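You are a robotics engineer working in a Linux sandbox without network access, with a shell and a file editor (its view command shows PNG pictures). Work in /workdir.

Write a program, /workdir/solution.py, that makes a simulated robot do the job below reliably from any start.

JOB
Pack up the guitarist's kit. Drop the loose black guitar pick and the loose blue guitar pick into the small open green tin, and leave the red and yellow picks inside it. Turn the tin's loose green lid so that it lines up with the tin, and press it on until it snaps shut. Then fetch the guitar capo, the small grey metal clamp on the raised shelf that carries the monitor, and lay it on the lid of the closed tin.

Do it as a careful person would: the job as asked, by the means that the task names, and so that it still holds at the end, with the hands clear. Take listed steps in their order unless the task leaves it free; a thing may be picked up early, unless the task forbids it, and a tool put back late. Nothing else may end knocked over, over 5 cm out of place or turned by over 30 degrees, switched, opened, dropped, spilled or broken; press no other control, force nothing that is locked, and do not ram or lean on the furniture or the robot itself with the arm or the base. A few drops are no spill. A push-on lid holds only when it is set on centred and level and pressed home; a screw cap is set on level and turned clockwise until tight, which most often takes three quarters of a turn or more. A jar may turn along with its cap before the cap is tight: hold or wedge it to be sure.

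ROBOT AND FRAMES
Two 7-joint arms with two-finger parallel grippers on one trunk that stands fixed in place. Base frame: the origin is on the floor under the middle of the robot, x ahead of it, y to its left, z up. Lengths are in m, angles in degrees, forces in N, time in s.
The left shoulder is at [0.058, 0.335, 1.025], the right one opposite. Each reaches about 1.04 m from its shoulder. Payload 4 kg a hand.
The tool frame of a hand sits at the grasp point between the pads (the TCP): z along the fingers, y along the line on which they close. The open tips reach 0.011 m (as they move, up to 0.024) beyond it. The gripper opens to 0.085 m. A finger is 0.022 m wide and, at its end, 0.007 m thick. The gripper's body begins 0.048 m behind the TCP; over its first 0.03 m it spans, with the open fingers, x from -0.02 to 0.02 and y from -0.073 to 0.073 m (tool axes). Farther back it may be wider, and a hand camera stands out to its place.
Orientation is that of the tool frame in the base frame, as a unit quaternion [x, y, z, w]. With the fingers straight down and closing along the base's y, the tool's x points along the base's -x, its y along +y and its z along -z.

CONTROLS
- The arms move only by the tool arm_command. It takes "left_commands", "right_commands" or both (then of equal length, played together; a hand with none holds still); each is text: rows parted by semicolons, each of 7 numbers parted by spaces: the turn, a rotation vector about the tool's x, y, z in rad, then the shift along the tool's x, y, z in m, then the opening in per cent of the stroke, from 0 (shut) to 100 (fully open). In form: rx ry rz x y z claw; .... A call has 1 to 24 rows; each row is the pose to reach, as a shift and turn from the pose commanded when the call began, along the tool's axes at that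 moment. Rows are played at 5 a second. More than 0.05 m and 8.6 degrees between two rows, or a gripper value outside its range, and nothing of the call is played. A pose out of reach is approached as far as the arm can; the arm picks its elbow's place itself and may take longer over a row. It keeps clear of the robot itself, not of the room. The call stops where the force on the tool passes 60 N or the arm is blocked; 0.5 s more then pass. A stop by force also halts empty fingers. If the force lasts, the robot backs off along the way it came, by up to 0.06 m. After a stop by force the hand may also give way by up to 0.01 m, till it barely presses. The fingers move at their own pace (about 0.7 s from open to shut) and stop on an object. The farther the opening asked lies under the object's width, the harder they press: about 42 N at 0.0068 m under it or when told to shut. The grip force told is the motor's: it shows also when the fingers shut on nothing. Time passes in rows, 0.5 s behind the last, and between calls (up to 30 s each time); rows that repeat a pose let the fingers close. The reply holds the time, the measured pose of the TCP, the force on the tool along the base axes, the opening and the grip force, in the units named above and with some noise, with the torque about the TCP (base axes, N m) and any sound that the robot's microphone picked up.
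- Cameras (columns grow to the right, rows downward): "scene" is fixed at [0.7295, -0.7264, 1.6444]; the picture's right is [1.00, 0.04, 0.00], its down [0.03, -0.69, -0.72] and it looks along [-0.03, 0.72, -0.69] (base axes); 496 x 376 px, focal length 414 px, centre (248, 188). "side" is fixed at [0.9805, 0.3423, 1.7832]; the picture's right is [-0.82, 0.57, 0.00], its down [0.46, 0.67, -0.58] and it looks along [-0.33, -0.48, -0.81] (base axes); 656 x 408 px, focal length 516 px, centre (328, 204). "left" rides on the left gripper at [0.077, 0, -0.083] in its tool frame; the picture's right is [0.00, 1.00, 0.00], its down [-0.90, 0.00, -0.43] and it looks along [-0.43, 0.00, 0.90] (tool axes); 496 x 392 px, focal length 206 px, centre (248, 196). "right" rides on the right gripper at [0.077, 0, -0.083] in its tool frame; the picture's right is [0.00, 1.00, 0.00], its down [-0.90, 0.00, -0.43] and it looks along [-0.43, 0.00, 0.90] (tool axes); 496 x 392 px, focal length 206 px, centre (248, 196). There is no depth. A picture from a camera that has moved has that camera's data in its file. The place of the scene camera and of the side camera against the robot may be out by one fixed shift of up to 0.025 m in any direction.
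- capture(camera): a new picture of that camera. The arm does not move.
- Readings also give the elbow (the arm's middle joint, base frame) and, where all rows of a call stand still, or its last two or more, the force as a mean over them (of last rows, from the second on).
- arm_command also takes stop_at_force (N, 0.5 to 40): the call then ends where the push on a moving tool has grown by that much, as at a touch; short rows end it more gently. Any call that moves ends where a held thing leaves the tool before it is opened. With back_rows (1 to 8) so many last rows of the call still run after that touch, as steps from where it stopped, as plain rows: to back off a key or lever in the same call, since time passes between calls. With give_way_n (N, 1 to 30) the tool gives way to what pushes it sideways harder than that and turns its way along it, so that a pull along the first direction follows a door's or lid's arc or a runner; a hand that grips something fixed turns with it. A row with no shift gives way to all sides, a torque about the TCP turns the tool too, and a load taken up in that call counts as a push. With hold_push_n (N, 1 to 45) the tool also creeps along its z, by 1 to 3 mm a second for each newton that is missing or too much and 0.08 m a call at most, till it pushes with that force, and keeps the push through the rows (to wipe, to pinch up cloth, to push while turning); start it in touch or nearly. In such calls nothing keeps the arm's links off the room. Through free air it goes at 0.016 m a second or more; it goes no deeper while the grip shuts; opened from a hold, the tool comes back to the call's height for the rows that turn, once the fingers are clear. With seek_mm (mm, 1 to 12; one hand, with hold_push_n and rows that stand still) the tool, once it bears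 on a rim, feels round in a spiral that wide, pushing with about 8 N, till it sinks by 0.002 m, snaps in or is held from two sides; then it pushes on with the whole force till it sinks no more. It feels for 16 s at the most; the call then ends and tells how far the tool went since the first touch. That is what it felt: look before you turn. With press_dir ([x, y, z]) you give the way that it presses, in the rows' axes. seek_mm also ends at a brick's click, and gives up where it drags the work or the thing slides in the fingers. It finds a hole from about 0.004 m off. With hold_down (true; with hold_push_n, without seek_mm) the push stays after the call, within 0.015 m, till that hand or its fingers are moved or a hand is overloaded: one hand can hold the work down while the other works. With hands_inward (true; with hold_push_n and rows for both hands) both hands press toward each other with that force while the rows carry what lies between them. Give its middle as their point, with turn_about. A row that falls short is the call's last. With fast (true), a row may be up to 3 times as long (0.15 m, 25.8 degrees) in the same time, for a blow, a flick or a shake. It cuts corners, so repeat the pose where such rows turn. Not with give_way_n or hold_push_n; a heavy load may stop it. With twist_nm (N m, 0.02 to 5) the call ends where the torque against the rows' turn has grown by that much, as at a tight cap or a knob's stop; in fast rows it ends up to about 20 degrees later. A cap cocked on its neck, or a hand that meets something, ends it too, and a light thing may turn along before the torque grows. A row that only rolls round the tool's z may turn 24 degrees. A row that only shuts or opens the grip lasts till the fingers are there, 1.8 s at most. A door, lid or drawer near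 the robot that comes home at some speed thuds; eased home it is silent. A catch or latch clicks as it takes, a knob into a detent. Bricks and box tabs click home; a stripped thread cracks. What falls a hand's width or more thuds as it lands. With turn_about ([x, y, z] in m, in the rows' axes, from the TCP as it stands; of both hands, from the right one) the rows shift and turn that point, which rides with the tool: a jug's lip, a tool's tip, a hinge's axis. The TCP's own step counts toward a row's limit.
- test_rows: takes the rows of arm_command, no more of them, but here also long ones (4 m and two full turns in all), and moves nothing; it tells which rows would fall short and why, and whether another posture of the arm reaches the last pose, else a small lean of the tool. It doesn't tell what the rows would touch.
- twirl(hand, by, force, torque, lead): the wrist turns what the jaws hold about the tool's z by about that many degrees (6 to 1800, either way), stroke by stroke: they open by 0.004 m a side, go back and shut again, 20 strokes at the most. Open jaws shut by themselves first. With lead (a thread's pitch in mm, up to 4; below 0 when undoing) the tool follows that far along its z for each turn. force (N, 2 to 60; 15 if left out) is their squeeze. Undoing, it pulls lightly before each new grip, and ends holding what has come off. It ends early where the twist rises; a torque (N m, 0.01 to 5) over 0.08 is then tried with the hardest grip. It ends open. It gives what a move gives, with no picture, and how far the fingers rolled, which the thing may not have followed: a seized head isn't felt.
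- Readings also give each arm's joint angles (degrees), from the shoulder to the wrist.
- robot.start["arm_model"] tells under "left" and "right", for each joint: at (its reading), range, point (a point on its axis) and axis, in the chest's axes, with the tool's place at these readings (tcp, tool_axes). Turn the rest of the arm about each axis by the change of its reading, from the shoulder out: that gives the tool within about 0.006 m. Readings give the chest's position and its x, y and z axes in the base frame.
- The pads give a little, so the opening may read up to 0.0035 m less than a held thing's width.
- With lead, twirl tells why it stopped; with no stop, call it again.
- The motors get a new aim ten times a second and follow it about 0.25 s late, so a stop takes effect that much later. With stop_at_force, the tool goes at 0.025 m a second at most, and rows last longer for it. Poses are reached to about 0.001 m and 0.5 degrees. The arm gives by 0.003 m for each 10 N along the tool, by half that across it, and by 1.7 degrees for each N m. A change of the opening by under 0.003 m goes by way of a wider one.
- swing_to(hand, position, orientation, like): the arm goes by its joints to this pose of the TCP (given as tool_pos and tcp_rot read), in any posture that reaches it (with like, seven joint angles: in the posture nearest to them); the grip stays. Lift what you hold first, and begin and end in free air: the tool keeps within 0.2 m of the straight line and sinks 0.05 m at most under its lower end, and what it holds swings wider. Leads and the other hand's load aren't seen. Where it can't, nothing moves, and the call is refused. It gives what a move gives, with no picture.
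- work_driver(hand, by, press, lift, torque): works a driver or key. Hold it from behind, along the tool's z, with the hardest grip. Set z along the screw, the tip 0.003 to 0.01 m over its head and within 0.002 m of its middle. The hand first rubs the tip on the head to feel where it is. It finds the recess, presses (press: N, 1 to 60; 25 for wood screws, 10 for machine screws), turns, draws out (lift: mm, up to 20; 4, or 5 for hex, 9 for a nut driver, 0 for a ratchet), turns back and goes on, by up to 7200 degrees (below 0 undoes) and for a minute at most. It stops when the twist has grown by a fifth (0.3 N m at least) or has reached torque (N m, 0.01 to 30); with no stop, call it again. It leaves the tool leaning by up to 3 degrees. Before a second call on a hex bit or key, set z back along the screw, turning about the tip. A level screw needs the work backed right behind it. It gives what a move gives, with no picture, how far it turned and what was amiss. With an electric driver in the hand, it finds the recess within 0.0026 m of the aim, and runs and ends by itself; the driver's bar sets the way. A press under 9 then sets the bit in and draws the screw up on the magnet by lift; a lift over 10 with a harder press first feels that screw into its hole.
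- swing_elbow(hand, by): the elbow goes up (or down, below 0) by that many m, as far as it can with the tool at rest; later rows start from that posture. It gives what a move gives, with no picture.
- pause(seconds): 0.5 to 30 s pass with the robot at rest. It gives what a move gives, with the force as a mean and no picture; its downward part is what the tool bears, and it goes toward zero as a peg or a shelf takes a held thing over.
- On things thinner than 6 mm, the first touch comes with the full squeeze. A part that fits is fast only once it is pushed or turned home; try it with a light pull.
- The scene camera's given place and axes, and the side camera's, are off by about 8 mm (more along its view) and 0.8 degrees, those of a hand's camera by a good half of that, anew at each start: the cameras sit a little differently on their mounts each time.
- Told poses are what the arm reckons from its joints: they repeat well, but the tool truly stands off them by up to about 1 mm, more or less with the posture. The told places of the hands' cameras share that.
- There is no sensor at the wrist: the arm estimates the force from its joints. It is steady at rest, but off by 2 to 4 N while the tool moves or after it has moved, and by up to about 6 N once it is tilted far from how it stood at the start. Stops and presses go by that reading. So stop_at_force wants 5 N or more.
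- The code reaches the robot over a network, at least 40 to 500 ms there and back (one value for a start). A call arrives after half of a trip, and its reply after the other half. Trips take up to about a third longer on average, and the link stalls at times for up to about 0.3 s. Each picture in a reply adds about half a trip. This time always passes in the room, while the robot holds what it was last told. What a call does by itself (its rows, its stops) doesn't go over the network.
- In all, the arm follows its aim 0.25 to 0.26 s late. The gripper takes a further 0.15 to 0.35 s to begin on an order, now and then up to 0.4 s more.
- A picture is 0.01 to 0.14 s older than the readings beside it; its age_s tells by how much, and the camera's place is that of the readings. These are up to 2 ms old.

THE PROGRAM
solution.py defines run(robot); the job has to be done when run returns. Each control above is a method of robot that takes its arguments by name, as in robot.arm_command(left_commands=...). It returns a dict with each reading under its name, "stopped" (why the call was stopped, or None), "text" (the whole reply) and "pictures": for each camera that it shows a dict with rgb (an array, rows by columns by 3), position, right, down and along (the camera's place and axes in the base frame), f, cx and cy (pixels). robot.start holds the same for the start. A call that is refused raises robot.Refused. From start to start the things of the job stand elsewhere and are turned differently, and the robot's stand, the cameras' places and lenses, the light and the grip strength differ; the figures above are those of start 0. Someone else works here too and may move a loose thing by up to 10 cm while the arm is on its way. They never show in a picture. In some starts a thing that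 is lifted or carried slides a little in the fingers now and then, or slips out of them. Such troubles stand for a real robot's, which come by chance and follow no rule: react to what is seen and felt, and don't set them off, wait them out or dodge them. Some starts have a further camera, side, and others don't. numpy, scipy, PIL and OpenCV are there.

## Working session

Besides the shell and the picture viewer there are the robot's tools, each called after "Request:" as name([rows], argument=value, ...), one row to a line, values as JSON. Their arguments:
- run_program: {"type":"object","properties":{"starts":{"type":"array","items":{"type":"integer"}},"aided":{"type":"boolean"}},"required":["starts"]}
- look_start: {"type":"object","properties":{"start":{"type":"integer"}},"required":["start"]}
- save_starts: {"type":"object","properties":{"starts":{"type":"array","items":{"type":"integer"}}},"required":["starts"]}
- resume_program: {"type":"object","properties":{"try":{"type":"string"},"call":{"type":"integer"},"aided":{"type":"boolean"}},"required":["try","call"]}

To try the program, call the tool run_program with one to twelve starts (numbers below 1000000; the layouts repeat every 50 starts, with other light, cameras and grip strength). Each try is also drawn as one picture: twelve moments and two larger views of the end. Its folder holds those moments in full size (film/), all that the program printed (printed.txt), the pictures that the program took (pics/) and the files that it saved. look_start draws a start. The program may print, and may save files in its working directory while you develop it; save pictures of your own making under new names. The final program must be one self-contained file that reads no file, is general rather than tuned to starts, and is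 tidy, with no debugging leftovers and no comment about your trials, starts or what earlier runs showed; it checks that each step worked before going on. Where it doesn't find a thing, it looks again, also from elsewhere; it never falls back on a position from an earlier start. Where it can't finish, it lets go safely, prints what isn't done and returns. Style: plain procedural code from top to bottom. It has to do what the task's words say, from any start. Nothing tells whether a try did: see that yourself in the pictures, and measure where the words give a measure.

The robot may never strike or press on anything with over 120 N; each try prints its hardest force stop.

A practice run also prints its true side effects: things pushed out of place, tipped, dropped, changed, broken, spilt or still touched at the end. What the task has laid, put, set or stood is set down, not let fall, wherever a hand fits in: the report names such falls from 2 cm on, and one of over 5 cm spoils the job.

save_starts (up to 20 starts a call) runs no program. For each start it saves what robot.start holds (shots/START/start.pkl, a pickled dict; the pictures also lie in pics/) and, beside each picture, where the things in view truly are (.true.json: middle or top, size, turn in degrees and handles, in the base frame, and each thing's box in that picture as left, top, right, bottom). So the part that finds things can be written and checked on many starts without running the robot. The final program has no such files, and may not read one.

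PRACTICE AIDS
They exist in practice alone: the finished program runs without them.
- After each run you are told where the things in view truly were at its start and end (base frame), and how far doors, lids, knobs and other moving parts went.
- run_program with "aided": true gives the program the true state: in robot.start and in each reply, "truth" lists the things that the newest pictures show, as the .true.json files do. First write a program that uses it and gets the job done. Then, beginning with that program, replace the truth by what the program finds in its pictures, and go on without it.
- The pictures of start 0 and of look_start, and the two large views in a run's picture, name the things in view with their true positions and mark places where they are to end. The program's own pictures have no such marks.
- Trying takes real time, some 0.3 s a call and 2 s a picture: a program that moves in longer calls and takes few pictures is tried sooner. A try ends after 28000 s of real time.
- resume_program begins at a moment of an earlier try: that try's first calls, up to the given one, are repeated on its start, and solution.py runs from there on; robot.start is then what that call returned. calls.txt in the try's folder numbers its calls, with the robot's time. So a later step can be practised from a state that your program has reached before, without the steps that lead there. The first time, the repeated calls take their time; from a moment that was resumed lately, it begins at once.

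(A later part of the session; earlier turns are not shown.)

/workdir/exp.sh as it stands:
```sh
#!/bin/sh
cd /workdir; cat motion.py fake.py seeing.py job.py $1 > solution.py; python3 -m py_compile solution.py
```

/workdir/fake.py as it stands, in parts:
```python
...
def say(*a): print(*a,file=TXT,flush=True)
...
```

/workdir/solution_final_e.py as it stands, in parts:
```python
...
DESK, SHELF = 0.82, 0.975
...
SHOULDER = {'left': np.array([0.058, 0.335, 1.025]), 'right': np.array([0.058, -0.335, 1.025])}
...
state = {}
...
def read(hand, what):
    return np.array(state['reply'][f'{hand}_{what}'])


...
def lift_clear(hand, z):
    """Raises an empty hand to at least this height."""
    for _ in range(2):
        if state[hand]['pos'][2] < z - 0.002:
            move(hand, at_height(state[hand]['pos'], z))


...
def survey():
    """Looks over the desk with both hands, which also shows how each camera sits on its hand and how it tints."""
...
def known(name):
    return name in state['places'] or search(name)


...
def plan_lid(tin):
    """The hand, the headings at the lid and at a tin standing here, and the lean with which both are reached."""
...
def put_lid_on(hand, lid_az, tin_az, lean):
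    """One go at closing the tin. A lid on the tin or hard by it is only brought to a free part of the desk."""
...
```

Request:
run_program(starts=[938,913,940,937,927,902,905,910,916,921,930,944])

```text
start 938: the program ran to its end; ended at 328 s after 194 calls; force stops 0; side effects: none; picture: runs/108_start938/film.png
truly, at the start (base frame, m): guitar pick middle [0.646, -0.024, 0.821], turned 84.0 degrees; pick tin middle [0.809, -0.03, 0.83], turned -176.0 degrees; guitar pick middle [0.869, 0.281, 0.821], turned 162.0 degrees; guitar capo middle [0.988, -0.308, 0.987], turned -93.0 degrees; tin lid middle [0.63, 0.2, 0.824], turned -90.0 degrees
truly, at the end (base frame, m): guitar pick middle [0.793, -0.031, 0.826], turned 35.0 degrees; pick tin middle [0.793, -0.032, 0.83], turned -162.0 degrees; guitar pick middle [0.794, -0.015, 0.827], turned 161.0 degrees; guitar capo middle [0.799, -0.028, 0.852], turned -70.0 degrees; tin lid middle [0.793, -0.032, 0.838], turned -162.0 degrees; gel wrist rest middle [0.596, -0.61, 0.828]; pop filter middle [0.378, -0.865, 1.02], turned to -0.0 degrees (shut 0.0, open -60.0); instant print middle [0.825, 0.472, 0.981], turned -86.0 degrees; second shift key middle [0.728, -0.364, 0.827], slid to -0.0 (shut 0.0, open 0.002); second alt key middle [0.71, -0.309, 0.827], slid to -0.0 (shut 0.0, open 0.002)
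truly, parts that move: down arrow key slides from 0 (shut) to 2 (open) mm: -0 at the start, -0 to -0 on the way, -0 at the end; back arrow key slides from 0 (shut) to 2 (open) mm: -0 at the start, -0 to -0 on the way, -0 at the end; second ctrl key slides from 0 (shut) to 2 (open) mm: -0 at the start, -0 to -0 on the way, -0 at the end; pop filter turns from 0 (shut) to -60 (open) degrees: -0 at the start, -0 to -0 on the way, -0 at the end; second fn key slides from 0 (shut) to 2 (open) mm: -0 at the start, -0 to -0 on the way, -0 at the end; keypad enter key slides from 0 (shut) to 2 (open) mm: -0 at the start, -0 to -0 on the way, -0 at the end; up arrow key slides from 0 (shut) to 2 (open) mm: -0 at the start, -0 to -0 on the way, -0 at the end; menu key slides from 0 (shut) to 2 (open) mm: -0 at the start, -0 to -0 on the way, -0 at the end
Done.

start 913: the program ran to its end; ended at 272 s after 138 calls; force stops 0; side effects: none; picture: runs/108_start913/film.png
truly, at the start (base frame, m): guitar pick middle [0.731, -0.128, 0.821], turned -126.0 degrees; pick tin middle [0.825, 0.004, 0.83], turned 95.0 degrees; guitar pick middle [0.83, 0.061, 0.821], turned 98.0 degrees; guitar capo middle [0.988, -0.358, 0.987], turned -93.0 degrees; tin lid middle [0.63, 0.15, 0.824], turned -90.0 degrees
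truly, at the end (base frame, m): guitar pick middle [0.832, 0.001, 0.825], turned -156.0 degrees; pick tin middle [0.83, 0.0, 0.83], turned 96.0 degrees; guitar pick middle [0.836, 0.0, 0.827], turned 90.0 degrees; guitar capo middle [0.831, 0.003, 0.852], turned -49.0 degrees; tin lid middle [0.83, 0.0, 0.838], turned -84.0 degrees; gel wrist rest middle [0.596, -0.659, 0.828]; back arrow key middle [0.71, -0.453, 0.827], slid to -0.0 (shut 0.0, open 0.002); down arrow key middle [0.71, -0.471, 0.827], slid to -0.0 (shut 0.0, open 0.002); forward arrow key middle [0.71, -0.489, 0.827], slid to -0.0 (shut 0.0, open 0.002); second ctrl key middle [0.71, -0.425, 0.827], slid to -0.0 (shut 0.0, open 0.002); second fn key middle [0.71, -0.403, 0.827], slid to -0.0 (shut 0.0, open 0.002); keypad zero key middle [0.71, -0.521, 0.827], slid to -0.0 (shut 0.0, open 0.002); menu key middle [0.71, -0.382, 0.827], slid to -0.0 (shut 0.0, open 0.002); second alt key middle [0.71, -0.359, 0.827], slid to -0.0 (shut 0.0, open 0.002); up arrow key middle [0.728, -0.471, 0.827], slid to -0.0 (shut 0.0, open 0.002); second shift key middle [0.728, -0.414, 0.827], slid to -0.0 (shut 0.0, open 0.002)
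truly, parts that move: back arrow key slides from 0 (shut) to 2 (open) mm: -0 at the start, -0 to -0 on the way, -0 at the end; down arrow key slides from 0 (shut) to 2 (open) mm: -0 at the start, -0 to -0 on the way, -0 at the end; second ctrl key slides from 0 (shut) to 2 (open) mm: -0 at the start, -0 to -0 on the way, -0 at the end; forward arrow key slides from 0 (shut) to 2 (open) mm: -0 at the start, -0 to -0 on the way, -0 at the end; second fn key slides from 0 (shut) to 2 (open) mm: -0 at the start, -0 to -0 on the way, -0 at the end; keypad zero key slides from 0 (shut) to 2 (open) mm: -0 at the start, -0 to -0 on the way, -0 at the end; menu key slides from 0 (shut) to 2 (open) mm: -0 at the start, -0 to -0 on the way, -0 at the end; second alt key slides from 0 (shut) to 2 (open) mm: -0 at the start, -0 to -0 on the way, -0 at the end
Done.

start 940: the program ran to its end; ended at 690 s after 386 calls; force stops 0; side effects: none; picture: runs/108_start940/film.png
truly, at the start (base frame, m): guitar pick middle [0.521, -0.133, 0.821], turned 3.0 degrees; pick tin middle [0.756, 0.096, 0.83], turned -8.0 degrees; guitar pick middle [0.713, 0.232, 0.821], turned 165.0 degrees; guitar capo middle [0.988, -0.358, 0.987], turned -93.0 degrees; tin lid middle [0.63, 0.15, 0.824], turned -90.0 degrees; fn key middle [0.71, -0.204, 0.827], slid to -0.0 (shut 0.0, open 0.002); ctrl key middle [0.71, -0.178, 0.827], slid to -0.0 (shut 0.0, open 0.002); alt key middle [0.71, -0.227, 0.827], slid to -0.0 (shut 0.0, open 0.002)
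truly, at the end (base frame, m): guitar pick middle [0.759, 0.093, 0.825], turned 34.0 degrees; pick tin middle [0.756, 0.095, 0.83], turned -8.0 degrees; guitar pick middle [0.757, 0.095, 0.826], turned 160.0 degrees; guitar capo middle [0.988, -0.358, 0.987], turned -93.0 degrees; tin lid middle [0.63, 0.016, 0.824], turned -8.0 degrees; gel wrist rest middle [0.596, -0.66, 0.828]; back arrow key middle [0.71, -0.453, 0.827], slid to -0.0 (shut 0.0, open 0.002); down arrow key middle [0.71, -0.471, 0.827], slid to -0.0 (shut 0.0, open 0.002); forward arrow key middle [0.71, -0.49, 0.827], slid to -0.0 (shut 0.0, open 0.002); second ctrl key middle [0.71, -0.426, 0.827], slid to -0.0 (shut 0.0, open 0.002); second fn key middle [0.71, -0.403, 0.827], slid to -0.0 (shut 0.0, open 0.002); keypad zero key middle [0.71, -0.522, 0.827], slid to -0.0 (shut 0.0, open 0.002); menu key middle [0.71, -0.382, 0.827], slid to -0.0 (shut 0.0, open 0.002); keypad dot key middle [0.71, -0.549, 0.827], slid to -0.0 (shut 0.0, open 0.002); second alt key middle [0.71, -0.359, 0.827], slid to -0.0 (shut 0.0, open 0.002); up arrow key middle [0.728, -0.471, 0.827], slid to -0.0 (shut 0.0, open 0.002)
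truly, parts that move: fn key slides from 0 (shut) to 2 (open) mm: -0 at the start, -0 to -0 on the way, -0 at the end; ctrl key slides from 0 (shut) to 2 (open) mm: -0 at the start, -0 to -0 on the way, -0 at the end; alt key slides from 0 (shut) to 2 (open) mm: -0 at the start, -0 to -0 on the way, -0 at the end; back arrow key slides from 0 (shut) to 2 (open) mm: -0 at the start, -0 to -0 on the way, -0 at the end; down arrow key slides from 0 (shut) to 2 (open) mm: -0 at the start, -0 to -0 on the way, -0 at the end; second ctrl key slides from 0 (shut) to 2 (open) mm: -0 at the start, -0 to -0 on the way, -0 at the end; forward arrow key slides from 0 (shut) to 2 (open) mm: -0 at the start, -0 to -0 on the way, -0 at the end; second fn key slides from 0 (shut) to 2 (open) mm: -0 at the start, -0 to -0 on the way, -0 at the end
Not done: lid pressed on, capo on the lid

start 937: the program ran to its end; ended at 323 s after 176 calls; force stops 0; side effects: none; picture: runs/108_start937/film.png
truly, at the start (base frame, m): guitar pick middle [0.617, -0.018, 0.821], turned -63.0 degrees; pick tin middle [0.673, 0.106, 0.83], turned -13.0 degrees; guitar pick middle [0.649, -0.048, 0.821], turned 160.0 degrees; guitar capo middle [0.988, -0.308, 0.987], turned -93.0 degrees; tin lid middle [0.63, 0.2, 0.824], turned -90.0 degrees; guitar pick middle [0.679, 0.124, 0.825], turned 77.0 degrees; guitar pick middle [0.671, 0.089, 0.825], turned 77.0 degrees
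truly, at the end (base frame, m): guitar pick middle [0.683, 0.101, 0.825], turned 35.0 degrees; pick tin middle [0.682, 0.099, 0.83], turned -14.0 degrees; guitar pick middle [0.682, 0.1, 0.826], turned 157.0 degrees; guitar capo middle [0.683, 0.102, 0.852], turned -69.0 degrees; tin lid middle [0.682, 0.099, 0.838], turned 166.0 degrees; gel wrist rest middle [0.596, -0.61, 0.828]; keypad zero key middle [0.71, -0.471, 0.827], slid to -0.0 (shut 0.0, open 0.002); forward arrow key middle [0.71, -0.439, 0.827], slid to -0.0 (shut 0.0, open 0.002); pop filter middle [0.378, -0.865, 1.02], turned to -0.0 degrees (shut 0.0, open -60.0); down arrow key middle [0.71, -0.421, 0.827], slid to -0.0 (shut 0.0, open 0.002); keypad dot key middle [0.71, -0.499, 0.827], slid to -0.0 (shut 0.0, open 0.002); back arrow key middle [0.71, -0.403, 0.827], slid to -0.0 (shut 0.0, open 0.002); second ctrl key middle [0.71, -0.375, 0.827], slid to -0.0 (shut 0.0, open 0.002); keypad enter key middle [0.719, -0.517, 0.827], slid to -0.0 (shut 0.0, open 0.002); second fn key middle [0.71, -0.352, 0.827], slid to -0.0 (shut 0.0, open 0.002); keypad one key middle [0.728, -0.462, 0.827], slid to -0.0 (shut 0.0, open 0.002)
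truly, parts that move: forward arrow key slides from 0 (shut) to 2 (open) mm: -0 at the start, -0 to -0 on the way, -0 at the end; keypad zero key slides from 0 (shut) to 2 (open) mm: -0 at the start, -0 to -0 on the way, -0 at the end; down arrow key slides from 0 (shut) to 2 (open) mm: -0 at the start, -0 to -0 on the way, -0 at the end; back arrow key slides from 0 (shut) to 2 (open) mm: -0 at the start, -0 to -0 on the way, -0 at the end; second ctrl key slides from 0 (shut) to 2 (open) mm: -0 at the start, -0 to -0 on the way, -0 at the end; pop filter turns from 0 (shut) to -60 (open) degrees: -0 at the start, -0 to -0 on the way, -0 at the end; second fn key slides from 0 (shut) to 2 (open) mm: -0 at the start, -0 to -0 on the way, -0 at the end; keypad enter key slides from 0 (shut) to 2 (open) mm: -0 at the start, -0 to -0 on the way, -0 at the end
Done.

start 927: the program ran to its end; ended at 206 s after 107 calls; force stops 0; side effects: capo tipped; capo was dropped, not set down; picture: runs/108_start927/film.png
truly, at the start (base frame, m): guitar pick middle [0.808, -0.057, 0.821], turned -62.0 degrees; pick tin middle [0.634, 0.3, 0.83], turned -125.0 degrees; guitar pick middle [0.54, 0.082, 0.821], turned 88.0 degrees; guitar capo middle [0.988, -0.308, 0.987], turned -93.0 degrees; tin lid middle [0.63, 0.2, 0.824], turned -90.0 degrees
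truly, at the end (base frame, m): guitar pick middle [0.64, 0.302, 0.825], turned -4.0 degrees; pick tin middle [0.64, 0.303, 0.83], turned -125.0 degrees; guitar pick middle [0.64, 0.302, 0.827], turned 178.0 degrees; guitar capo middle [0.892, -0.289, 0.831], turned -97.0 degrees; tin lid middle [0.64, 0.303, 0.838], turned -125.0 degrees; gel wrist rest middle [0.596, -0.61, 0.828]; guitar pick middle [0.625, 0.311, 0.825], turned -35.0 degrees; guitar pick middle [0.654, 0.29, 0.825], turned -35.0 degrees; pop filter middle [0.378, -0.865, 1.02], turned to -0.0 degrees (shut 0.0, open -60.0); second shift key middle [0.728, -0.364, 0.827], slid to -0.0 (shut 0.0, open 0.002); instant print middle [0.825, 0.472, 0.981], turned -86.0 degrees
truly, parts that move: keypad zero key slides from 0 (shut) to 2 (open) mm: -0 at the start, -0 to -0 on the way, -0 at the end; keypad dot key slides from 0 (shut) to 2 (open) mm: -0 at the start, -0 to -0 on the way, -0 at the end; second ctrl key slides from 0 (shut) to 2 (open) mm: -0 at the start, -0 to -0 on the way, -0 at the end; pop filter turns from 0 (shut) to -60 (open) degrees: -0 at the start, -0 to -0 on the way, -0 at the end; keypad enter key slides from 0 (shut) to 2 (open) mm: -0 at the start, -0 to -0 on the way, -0 at the end; second shift key slides from 0 (shut) to 2 (open) mm: -0 at the start, -0 to -0 on the way, -0 at the end; second alt key slides from 0 (shut) to 2 (open) mm: -0 at the start, -0 to -0 on the way, -0 at the end; input load knob turns from 0 (shut) to 270 (open) degrees: 190 at the start, 190 to 190 on the way, 190 at the end
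Not done: capo on the lid

start 902: the program ran to its end; ended at 575 s after 231 calls; force stops 0; side effects: none; picture: runs/108_start902/film.png
truly, at the start (base frame, m): guitar pick middle [0.536, -0.061, 0.821], turned 127.0 degrees; pick tin middle [0.82, 0.108, 0.83], turned -32.0 degrees; guitar pick middle [0.746, -0.056, 0.821], turned -87.0 degrees; guitar capo middle [0.988, -0.308, 0.987], turned -93.0 degrees; tin lid middle [0.63, 0.2, 0.824], turned -90.0 degrees; alt key middle [0.71, -0.177, 0.827], slid to -0.0 (shut 0.0, open 0.002); fn key middle [0.71, -0.154, 0.827], slid to -0.0 (shut 0.0, open 0.002); space key middle [0.71, -0.243, 0.827], slid to -0.0 (shut 0.0, open 0.002); ctrl key middle [0.71, -0.128, 0.827], slid to -0.0 (shut 0.0, open 0.002)
truly, at the end (base frame, m): guitar pick middle [0.829, 0.116, 0.826], turned 162.0 degrees; pick tin middle [0.828, 0.114, 0.83], turned -34.0 degrees; guitar pick middle [0.834, 0.111, 0.826], turned 13.0 degrees; guitar capo middle [0.831, 0.118, 0.852], turned -69.0 degrees; tin lid middle [0.828, 0.114, 0.838], turned -34.0 degrees; gel wrist rest middle [0.596, -0.61, 0.828]; keypad zero key middle [0.71, -0.472, 0.827], slid to -0.0 (shut 0.0, open 0.002); pop filter middle [0.378, -0.865, 1.02], turned to -0.0 degrees (shut 0.0, open -60.0); second ctrl key middle [0.71, -0.376, 0.827], slid to -0.0 (shut 0.0, open 0.002); keypad enter key middle [0.719, -0.517, 0.827], slid to -0.0 (shut 0.0, open 0.002); menu key middle [0.71, -0.332, 0.827], slid to -0.0 (shut 0.0, open 0.002); second shift key middle [0.728, -0.364, 0.827], slid to -0.0 (shut 0.0, open 0.002); second alt key middle [0.71, -0.309, 0.827], slid to -0.0 (shut 0.0, open 0.002); instant print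 middle [0.825, 0.472, 0.981], turned -86.0 degrees
truly, parts that move: alt key slides from 0 (shut) to 2 (open) mm: -0 at the start, -0 to -0 on the way, -0 at the end; fn key slides from 0 (shut) to 2 (open) mm: -0 at the start, -0 to -0 on the way, -0 at the end; space key slides from 0 (shut) to 2 (open) mm: -0 at the start, -0 to -0 on the way, -0 at the end; ctrl key slides from 0 (shut) to 2 (open) mm: -0 at the start, -0 to -0 on the way, -0 at the end; keypad zero key slides from 0 (shut) to 2 (open) mm: -0 at the start, -0 to -0 on the way, -0 at the end; down arrow key slides from 0 (shut) to 2 (open) mm: -0 at the start, -0 to -0 on the way, -0 at the end; keypad dot key slides from 0 (shut) to 2 (open) mm: -0 at the start, -0 to -0 on the way, -0 at the end; second ctrl key slides from 0 (shut) to 2 (open) mm: -0 at the start, -0 to -0 on the way, -0 at the end
Done.

start 905: the program ran to its end; ended at 236 s after 115 calls; force stops 0; side effects: none; picture: runs/108_start905/film.png
truly, at the start (base frame, m): guitar pick middle [0.523, -0.075, 0.821], turned -90.0 degrees; pick tin middle [0.79, -0.012, 0.83], turned -30.0 degrees; guitar pick middle [0.785, 0.122, 0.821], turned 137.0 degrees; guitar capo middle [0.988, -0.308, 0.987], turned -93.0 degrees; tin lid middle [0.63, 0.2, 0.824], turned -90.0 degrees
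truly, at the end (base frame, m): guitar pick middle [0.8, -0.012, 0.826], turned -159.0 degrees; pick tin middle [0.799, -0.012, 0.83], turned -31.0 degrees; guitar pick middle [0.798, -0.012, 0.827], turned 154.0 degrees; guitar capo middle [0.804, -0.009, 0.853], turned -79.0 degrees; tin lid middle [0.799, -0.012, 0.839], turned -31.0 degrees; gel wrist rest middle [0.596, -0.61, 0.828]; keypad zero key middle [0.71, -0.472, 0.827], slid to -0.0 (shut 0.0, open 0.002); pop filter middle [0.378, -0.865, 1.02], turned to -0.0 degrees (shut 0.0, open -60.0); forward arrow key middle [0.71, -0.44, 0.827], slid to -0.0 (shut 0.0, open 0.002); down arrow key middle [0.71, -0.421, 0.827], slid to -0.0 (shut 0.0, open 0.002); back arrow key middle [0.71, -0.403, 0.827], slid to -0.0 (shut 0.0, open 0.002); second ctrl key middle [0.71, -0.376, 0.827], slid to -0.0 (shut 0.0, open 0.002); keypad enter key middle [0.719, -0.517, 0.827], slid to -0.0 (shut 0.0, open 0.002); second fn key middle [0.71, -0.353, 0.827], slid to -0.0 (shut 0.0, open 0.002); keypad one key middle [0.728, -0.462, 0.827], slid to -0.0 (shut 0.0, open 0.002); keypad two key middle [0.728, -0.481, 0.827], slid to -0.0 (shut 0.0, open 0.002)
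truly, parts that move: forward arrow key slides from 0 (shut) to 2 (open) mm: -0 at the start, -0 to -0 on the way, -0 at the end; keypad zero key slides from 0 (shut) to 2 (open) mm: -0 at the start, -0 to -0 on the way, -0 at the end; down arrow key slides from 0 (shut) to 2 (open) mm: -0 at the start, -0 to -0 on the way, -0 at the end; back arrow key slides from 0 (shut) to 2 (open) mm: -0 at the start, -0 to -0 on the way, -0 at the end; second ctrl key slides from 0 (shut) to 2 (open) mm: -0 at the start, -0 to -0 on the way, -0 at the end; pop filter turns from 0 (shut) to -60 (open) degrees: -0 at the start, -0 to -0 on the way, -0 at the end; second fn key slides from 0 (shut) to 2 (open) mm: -0 at the start, -0 to -0 on the way, -0 at the end; keypad enter key slides from 0 (shut) to 2 (open) mm: -0 at the start, -0 to -0 on the way, -0 at the end
Done.

start 910: the program ran to its end; ended at 198 s after 94 calls; force stops 0; side effects: none; picture: runs/108_start910/film.png
truly, at the start (base frame, m): guitar pick middle [0.813, -0.067, 0.821], turned 39.0 degrees; pick tin middle [0.557, 0.021, 0.83], turned 97.0 degrees; guitar pick middle [0.774, -0.011, 0.821], turned -168.0 degrees; guitar capo middle [0.988, -0.308, 0.987], turned -93.0 degrees; tin lid middle [0.63, 0.2, 0.824], turned -90.0 degrees
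truly, at the end (base frame, m): guitar pick middle [0.561, 0.022, 0.826], turned 37.0 degrees; pick tin middle [0.561, 0.02, 0.83], turned 98.0 degrees; guitar pick middle [0.561, 0.021, 0.827], turned -144.0 degrees; guitar capo middle [0.56, 0.022, 0.853], turned -39.0 degrees; tin lid middle [0.562, 0.02, 0.839], turned -82.0 degrees; gel wrist rest middle [0.596, -0.61, 0.828]; pop filter middle [0.378, -0.865, 1.02], turned to -0.0 degrees (shut 0.0, open -60.0); keypad zero key middle [0.71, -0.472, 0.827], slid to -0.0 (shut 0.0, open 0.002); forward arrow key middle [0.71, -0.44, 0.827], slid to -0.0 (shut 0.0, open 0.002); keypad dot key middle [0.71, -0.499, 0.827], slid to -0.0 (shut 0.0, open 0.002); down arrow key middle [0.71, -0.421, 0.827], slid to -0.0 (shut 0.0, open 0.002); back arrow key middle [0.71, -0.403, 0.827], slid to -0.0 (shut 0.0, open 0.002); second ctrl key middle [0.71, -0.376, 0.827], slid to -0.0 (shut 0.0, open 0.002); keypad enter key middle [0.719, -0.517, 0.827], slid to -0.0 (shut 0.0, open 0.002); second fn key middle [0.71, -0.353, 0.827], slid to -0.0 (shut 0.0, open 0.002); keypad one key middle [0.728, -0.462, 0.827], slid to -0.0 (shut 0.0, open 0.002)
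truly, parts that move: forward arrow key slides from 0 (shut) to 2 (open) mm: -0 at the start, -0 to -0 on the way, -0 at the end; keypad zero key slides from 0 (shut) to 2 (open) mm: -0 at the start, -0 to -0 on the way, -0 at the end; down arrow key slides from 0 (shut) to 2 (open) mm: -0 at the start, -0 to -0 on the way, -0 at the end; back arrow key slides from 0 (shut) to 2 (open) mm: -0 at the start, -0 to -0 on the way, -0 at the end; keypad dot key slides from 0 (shut) to 2 (open) mm: -0 at the start, -0 to -0 on the way, -0 at the end; second ctrl key slides from 0 (shut) to 2 (open) mm: -0 at the start, -0 to -0 on the way, -0 at the end; pop filter turns from 0 (shut) to -60 (open) degrees: -0 at the start, -0 to -0 on the way, -0 at the end; second fn key slides from 0 (shut) to 2 (open) mm: -0 at the start, -0 to -0 on the way, -0 at the end
Done.

start 916: the program ran to its end; ended at 230 s after 112 calls; force stops 0; side effects: none; picture: runs/108_start916/film.png
truly, at the start (base frame, m): guitar pick middle [0.775, 0.161, 0.821], turned 131.0 degrees; pick tin middle [0.532, 0.055, 0.83], turned 51.0 degrees; guitar pick middle [0.726, 0.378, 0.821], turned 156.0 degrees; guitar capo middle [0.988, -0.308, 0.987], turned -93.0 degrees; tin lid middle [0.63, 0.2, 0.824], turned -90.0 degrees; guitar pick middle [0.518, 0.068, 0.825], turned 141.0 degrees; guitar pick middle [0.546, 0.046, 0.825], turned 141.0 degrees
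truly, at the end (base frame, m): guitar pick middle [0.536, 0.058, 0.826], turned 151.0 degrees; pick tin middle [0.536, 0.058, 0.83], turned 51.0 degrees; guitar pick middle [0.536, 0.058, 0.827], turned 150.0 degrees; guitar capo middle [0.537, 0.062, 0.852], turned -39.0 degrees; tin lid middle [0.536, 0.058, 0.838], turned -129.0 degrees; gel wrist rest middle [0.596, -0.61, 0.828]; pop filter middle [0.378, -0.865, 1.02], turned to -0.0 degrees (shut 0.0, open -60.0); second fn key middle [0.71, -0.353, 0.827], slid to -0.0 (shut 0.0, open 0.002); menu key middle [0.71, -0.332, 0.827], slid to -0.0 (shut 0.0, open 0.002); second shift key middle [0.728, -0.364, 0.827], slid to -0.0 (shut 0.0, open 0.002); second alt key middle [0.71, -0.309, 0.827], slid to -0.0 (shut 0.0, open 0.002); instant print middle [0.825, 0.472, 0.981], turned -86.0 degrees; slash key middle [0.728, -0.33, 0.827], slid to -0.0 (shut 0.0, open 0.002)
truly, parts that move: forward arrow key slides from 0 (shut) to 2 (open) mm: -0 at the start, -0 to -0 on the way, -0 at the end; down arrow key slides from 0 (shut) to 2 (open) mm: -0 at the start, -0 to -0 on the way, -0 at the end; keypad zero key slides from 0 (shut) to 2 (open) mm: -0 at the start, -0 to -0 on the way, -0 at the end; back arrow key slides from 0 (shut) to 2 (open) mm: -0 at the start, -0 to -0 on the way, -0 at the end; keypad dot key slides from 0 (shut) to 2 (open) mm: -0 at the start, -0 to -0 on the way, -0 at the end; second ctrl key slides from 0 (shut) to 2 (open) mm: -0 at the start, -0 to -0 on the way, -0 at the end; second fn key slides from 0 (shut) to 2 (open) mm: -0 at the start, -0 to -0 on the way, -0 at the end; keypad enter key slides from 0 (shut) to 2 (open) mm: -0 at the start, -0 to -0 on the way,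 -0 at the end
Done.

start 921: the program ran to its end; ended at 339 s after 193 calls; force stops 0; side effects: none; picture: runs/108_start921/film.png
truly, at the start (base frame, m): guitar pick middle [0.813, -0.043, 0.821], turned -146.0 degrees; pick tin middle [0.734, 0.078, 0.83], turned -112.0 degrees; guitar pick middle [0.888, 0.33, 0.821], turned 3.0 degrees; guitar capo middle [0.988, -0.308, 0.987], turned -93.0 degrees; tin lid middle [0.63, 0.2, 0.824], turned -90.0 degrees; alt key middle [0.71, -0.176, 0.827], slid to -0.0 (shut 0.0, open 0.002); fn key middle [0.71, -0.153, 0.827], slid to -0.0 (shut 0.0, open 0.002); space key middle [0.71, -0.243, 0.827], slid to -0.0 (shut 0.0, open 0.002); ctrl key middle [0.71, -0.128, 0.827], slid to -0.0 (shut 0.0, open 0.002)
truly, at the end (base frame, m): guitar pick middle [0.739, 0.078, 0.826], turned -139.0 degrees; pick tin middle [0.743, 0.085, 0.83], turned -113.0 degrees; guitar pick middle [0.751, 0.096, 0.825], turned -39.0 degrees; guitar capo middle [0.744, 0.087, 0.852], turned -49.0 degrees; tin lid middle [0.743, 0.085, 0.838], turned -113.0 degrees; gel wrist rest middle [0.596, -0.609, 0.828]; keypad zero key middle [0.71, -0.471, 0.827], slid to -0.0 (shut 0.0, open 0.002); forward arrow key middle [0.71, -0.439, 0.827], slid to -0.0 (shut 0.0, open 0.002); pop filter middle [0.378, -0.865, 1.02], turned to -0.0 degrees (shut 0.0, open -60.0); keypad dot key middle [0.71, -0.499, 0.827], slid to -0.0 (shut 0.0, open 0.002); down arrow key middle [0.71, -0.421, 0.827], slid to -0.0 (shut 0.0, open 0.002); back arrow key middle [0.71, -0.403, 0.827], slid to -0.0 (shut 0.0, open 0.002); second ctrl key middle [0.71, -0.375, 0.827], slid to -0.0 (shut 0.0, open 0.002); keypad enter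 key middle [0.719, -0.517, 0.827], slid to -0.0 (shut 0.0, open 0.002); second fn key middle [0.71, -0.353, 0.827], slid to -0.0 (shut 0.0, open 0.002); menu key middle [0.71, -0.332, 0.827], slid to -0.0 (shut 0.0, open 0.002)
truly, parts that move: alt key slides from 0 (shut) to 2 (open) mm: -0 at the start, -0 to -0 on the way, -0 at the end; fn key slides from 0 (shut) to 2 (open) mm: -0 at the start, -0 to -0 on the way, -0 at the end; space key slides from 0 (shut) to 2 (open) mm: -0 at the start, -0 to -0 on the way, -0 at the end; ctrl key slides from 0 (shut) to 2 (open) mm: -0 at the start, -0 to -0 on the way, -0 at the end; keypad zero key slides from 0 (shut) to 2 (open) mm: -0 at the start, -0 to -0 on the way, -0 at the end; down arrow key slides from 0 (shut) to 2 (open) mm: -0 at the start, -0 to -0 on the way, -0 at the end; back arrow key slides from 0 (shut) to 2 (open) mm: -0 at the start, -0 to -0 on the way, -0 at the end; keypad dot key slides from 0 (shut) to 2 (open) mm: -0 at the start, -0 to -0 on the way, -0 at the end
Done.

start 930: the program ran to its end; ended at 233 s after 128 calls; force stops 0; side effects: none; picture: runs/108_start930/film.png
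truly, at the start (base frame, m): guitar pick middle [0.744, -0.029, 0.821], turned 117.0 degrees; pick tin middle [0.608, 0.032, 0.83], turned 16.0 degrees; guitar pick middle [0.747, 0.155, 0.821], turned 62.0 degrees; guitar capo middle [0.988, -0.308, 0.987], turned -93.0 degrees; tin lid middle [0.63, 0.2, 0.824], turned -90.0 degrees; guitar pick middle [0.605, 0.051, 0.825], turned 106.0 degrees; guitar pick middle [0.614, 0.016, 0.825], turned 106.0 degrees
truly, at the end (base frame, m): guitar pick middle [0.617, 0.029, 0.825], turned 152.0 degrees; pick tin middle [0.617, 0.029, 0.83], turned 17.0 degrees; guitar pick middle [0.616, 0.029, 0.826], turned -37.0 degrees; guitar capo middle [0.621, 0.033, 0.853], turned -69.0 degrees; tin lid middle [0.617, 0.029, 0.839], turned -163.0 degrees; gel wrist rest middle [0.596, -0.61, 0.828]; keypad zero key middle [0.71, -0.472, 0.827], slid to -0.0 (shut 0.0, open 0.002); pop filter middle [0.378, -0.865, 1.02], turned to -0.0 degrees (shut 0.0, open -60.0); down arrow key middle [0.71, -0.421, 0.827], slid to -0.0 (shut 0.0, open 0.002); back arrow key middle [0.71, -0.403, 0.827], slid to -0.0 (shut 0.0, open 0.002); second ctrl key middle [0.71, -0.376, 0.827], slid to -0.0 (shut 0.0, open 0.002); keypad enter key middle [0.719, -0.517, 0.827], slid to -0.0 (shut 0.0, open 0.002); second fn key middle [0.71, -0.353, 0.827], slid to -0.0 (shut 0.0, open 0.002); up arrow key middle [0.728, -0.421, 0.827], slid to -0.0 (shut 0.0, open 0.002); menu key middle [0.71, -0.332, 0.827], slid to -0.0 (shut 0.0, open 0.002); second shift key middle [0.728, -0.364, 0.827], slid to -0.0 (shut 0.0, open 0.002)
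truly, parts that move: forward arrow key slides from 0 (shut) to 2 (open) mm: -0 at the start, -0 to -0 on the way, -0 at the end; keypad zero key slides from 0 (shut) to 2 (open) mm: -0 at the start, -0 to -0 on the way, -0 at the end; down arrow key slides from 0 (shut) to 2 (open) mm: -0 at the start, -0 to -0 on the way, -0 at the end; back arrow key slides from 0 (shut) to 2 (open) mm: -0 at the start, -0 to -0 on the way, -0 at the end; keypad dot key slides from 0 (shut) to 2 (open) mm: -0 at the start, -0 to -0 on the way, -0 at the end; second ctrl key slides from 0 (shut) to 2 (open) mm: -0 at the start, -0 to -0 on the way, -0 at the end; pop filter turns from 0 (shut) to -60 (open) degrees: -0 at the start, -0 to -0 on the way, -0 at the end; second fn key slides from 0 (shut) to 2 (open) mm: -0 at the start, -0 to -0 on the way, -0 at the end
Done.

start 944: the program ran to its end; ended at 188 s after 101 calls; force stops 0; side effects: none; picture: runs/108_start944/film.png
truly, at the start (base frame, m): guitar pick middle [0.565, -0.113, 0.821], turned 60.0 degrees; pick tin middle [0.692, -0.092, 0.83], turned 39.0 degrees; guitar pick middle [0.57, -0.071, 0.821], turned 106.0 degrees; guitar capo middle [0.988, -0.358, 0.987], turned -93.0 degrees; tin lid middle [0.63, 0.15, 0.824], turned -90.0 degrees
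truly, at the end (base frame, m): guitar pick middle [0.699, -0.093, 0.826], turned 20.0 degrees; pick tin middle [0.699, -0.092, 0.83], turned 39.0 degrees; guitar pick middle [0.697, -0.092, 0.827], turned 142.0 degrees; guitar capo middle [0.7, -0.089, 0.853], turned -59.0 degrees; tin lid middle [0.699, -0.092, 0.839], turned -141.0 degrees; gel wrist rest middle [0.596, -0.66, 0.828]; back arrow key middle [0.71, -0.453, 0.827], slid to -0.0 (shut 0.0, open 0.002); down arrow key middle [0.71, -0.471, 0.827], slid to -0.0 (shut 0.0, open 0.002); forward arrow key middle [0.71, -0.49, 0.827], slid to -0.0 (shut 0.0, open 0.002); second ctrl key middle [0.71, -0.426, 0.827], slid to -0.0 (shut 0.0, open 0.002); second fn key middle [0.71, -0.403, 0.827], slid to -0.0 (shut 0.0, open 0.002); keypad zero key middle [0.71, -0.522, 0.827], slid to -0.0 (shut 0.0, open 0.002); menu key middle [0.71, -0.382, 0.827], slid to -0.0 (shut 0.0, open 0.002); second alt key middle [0.71, -0.359, 0.827], slid to -0.0 (shut 0.0, open 0.002); up arrow key middle [0.728, -0.471, 0.827], slid to -0.0 (shut 0.0, open 0.002); second shift key middle [0.728, -0.414, 0.827], slid to -0.0 (shut 0.0, open 0.002)
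truly, parts that move: back arrow key slides from 0 (shut) to 2 (open) mm: -0 at the start, -0 to -0 on the way, -0 at the end; down arrow key slides from 0 (shut) to 2 (open) mm: -0 at the start, -0 to -0 on the way, -0 at the end; second ctrl key slides from 0 (shut) to 2 (open) mm: -0 at the start, -0 to -0 on the way, -0 at the end; forward arrow key slides from 0 (shut) to 2 (open) mm: -0 at the start, -0 to -0 on the way, -0 at the end; second fn key slides from 0 (shut) to 2 (open) mm: -0 at the start, -0 to -0 on the way, -0 at the end; menu key slides from 0 (shut) to 2 (open) mm: -0 at the start, -0 to -0 on the way, -0 at the end; keypad zero key slides from 0 (shut) to 2 (open) mm: -0 at the start, -0 to -0 on the way, -0 at the end; second alt key slides from 0 (shut) to 2 (open) mm: -0 at the start, -0 to -0 on the way, -0 at the end
Done.
```

```bash
cd /workdir; cat t55.py; python3 t55.py 108_start940 v/a.png; python3 t55.py 108_start927 v/b.png; cat runs/108_start940/calls.txt | awk '{print $1,$2,$4}' | grep capture | tr '\n' ' '; cat probe.py
```

```text
import sys,glob,os,cv2,numpy as np
d=sys.argv[1]; fs=[f for f in sorted(glob.glob(f'runs/{d}/pics/*.png')) if not os.path.basename(f).startswith('000')][6:]
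t=[]
for f in fs:
    im=cv2.imread(f); im=(255*(im/255.)**0.7).astype(np.uint8)[20:330,70:426]; im=cv2.resize(im,(250,218),interpolation=cv2.INTER_AREA)
    cv2.putText(im,os.path.basename(f)[:-4],(3,14),0,0.5,(0,255,255),1); t.append(im)
while len(t)%6: t.append(np.zeros_like(t[0]))
cv2.imwrite(sys.argv[2] if len(sys.argv)>2 else 'v/a.png',np.vstack([np.hstack(t[i:i+6]) for i in range(0,len(t),6)]))
5 13.6 capture 7 15.7 capture 9 17.7 capture 12 25.3 capture 14 27.3 capture 16 29.2 capture 19 45.4 capture 26 57.5 capture 32 66.3 capture 38 83.5 capture 40 86.7 capture 47 97.6 capture 54 109.2 capture 56 111.8 capture 62 121.6 capture 67 135.1 capture 71 141.7 capture 78 155.3 capture 84 167.6 capture 87 172.7 capture 91 177.2 capture 98 188.7 capture 104 201.5 capture 107 206.9 capture 111 212.7 capture 118 224.4 capture 124 236.2 capture 127 241.6 capture 131 246.7 capture 138 258.6 capture 144 271.3 capture 147 276.7 capture 151 281.1 capture 158 293.0 capture 164 304.9 capture 167 310.2 capture 171 315.8 capture 178 327.2 capture 184 339.7 capture 187 344.8 capture 191 349.4 capture 198 361.2 capture 204 372.9 capture 207 378.2 capture 211 382.6 capture 218 393.5 capture 224 406.0 capture 227 411.1 capture 231 415.7 capture 238 427.4 capture 244 439.2 capture 247 444.4 capture 251 448.9 capture 258 460.1 capture 264 472.6 capture 267 477.8 capture 271 482.4 capture 278 494.3 capture 284 506.6 capture 287 511.8 capture 291 516.3 capture 298 527.8 capture 304 540.2 capture 307 545.7 capture 311 551.5 capture 318 563.3 capture 324 575.7 capture 327 581.1 capture 331 586.9 capture 338 598.3 capture 344 611.5 capture 347 616.9 capture 351 621.5 capture 358 633.3 capture 364 645.3 capture 367 650.5 capture 371 654.9 capture 378 666.0 capture 384 678.6 capture import numpy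 as np
def run(robot):
    s=robot.start
    print([l for l in s['text'].split('\n') if 'heard' in l or 'stop' in l or 'short' in l], s['stopped'])
    for h in ('left',): print(h,s[h+'_tool_pos'],s[h+'_force'],s[h+'_finger_gap'],s[h+'_finger_force'],s[h+'_joint angles'])
    r=robot.capture(camera='left')
    for t in r['truth']:
        if 'tin' in str(t): print(t)
```

View /workdir/v/a.png

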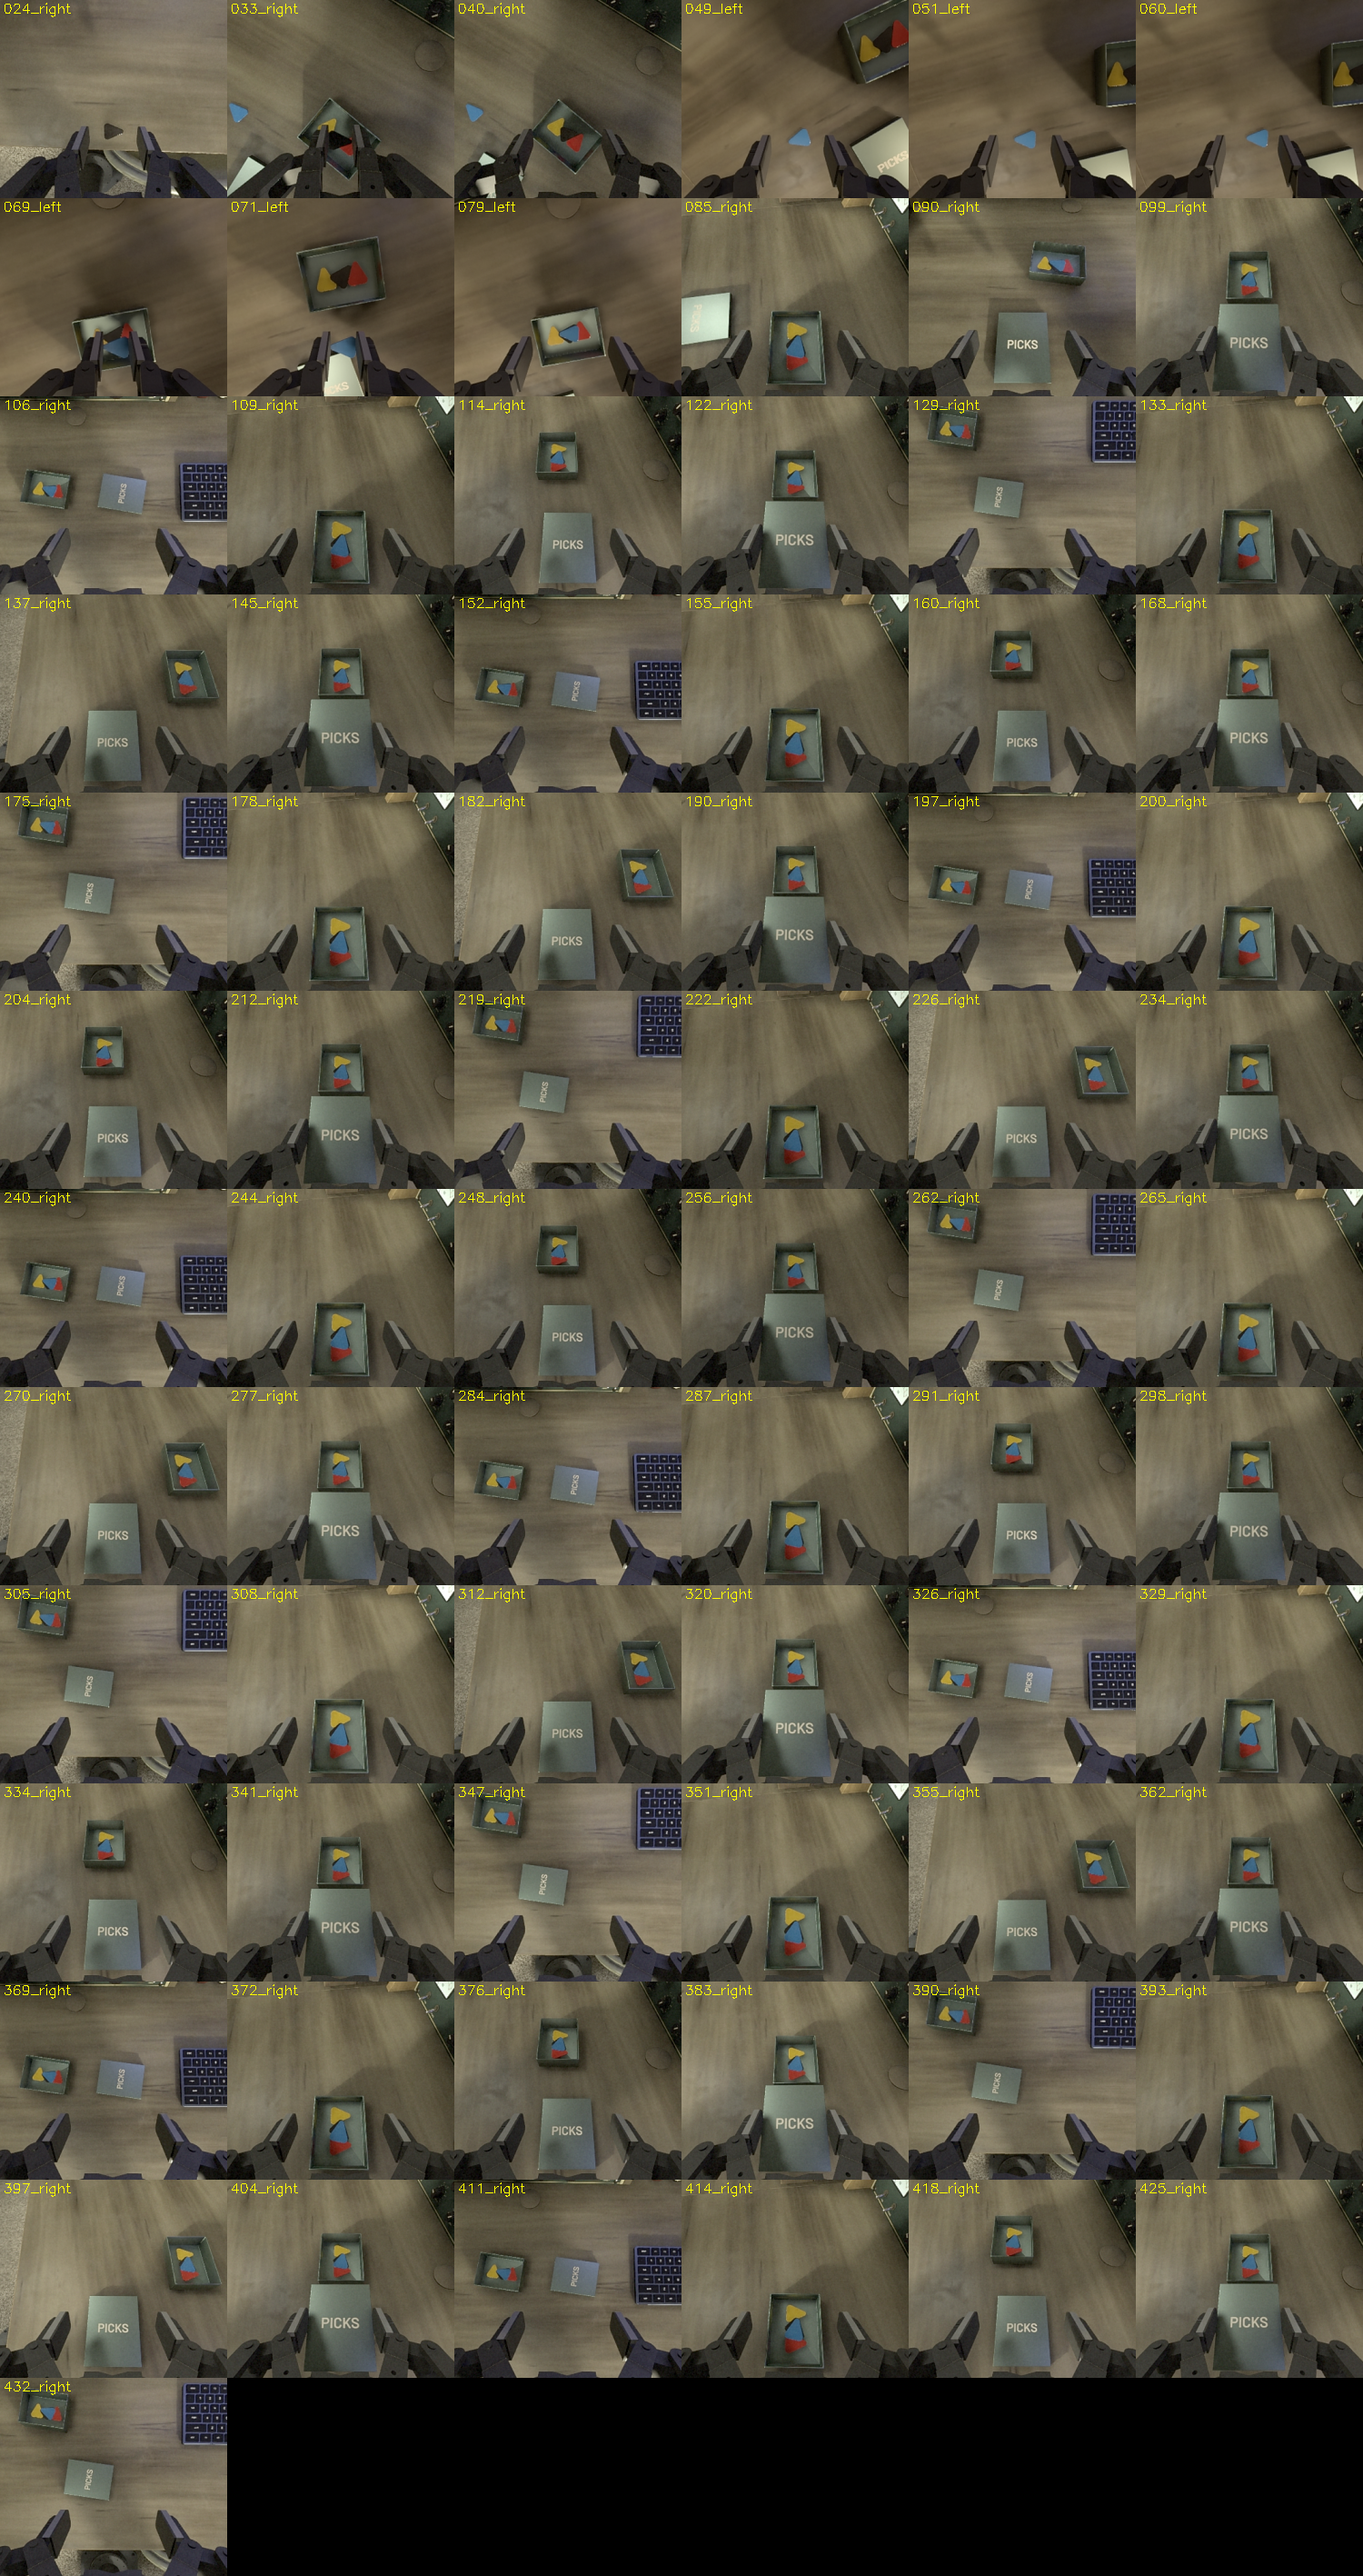

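View /workdir/v/b.png

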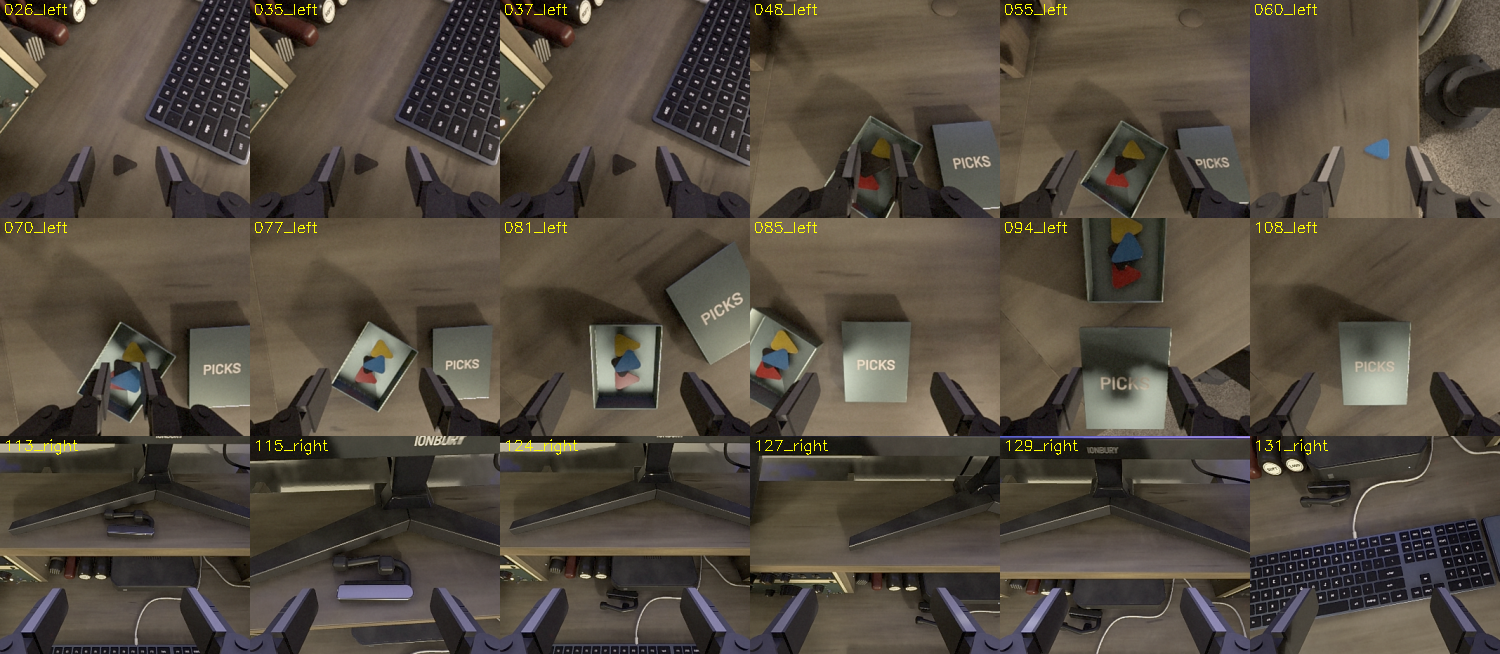

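```bash
cd /workdir; cat > e33.py <<'EOF'

def pack(todo):
    for h in SHOULDER:
        state[h]['gap'] = float(read(h, 'finger_gap')); lift_clear(h, DESK + 0.1)
    state.update(loose=[])
    survey()
    state['snapped'] = False
    if known('lid') and known('tin'):
        plan = plan_lid(state['places']['tin']); say('LID', plan)
        put_lid_on(*plan)
    print('RESULT', plan, state['snapped'])
EOF
./exp.sh e33.py
```

```text
(no output)
```

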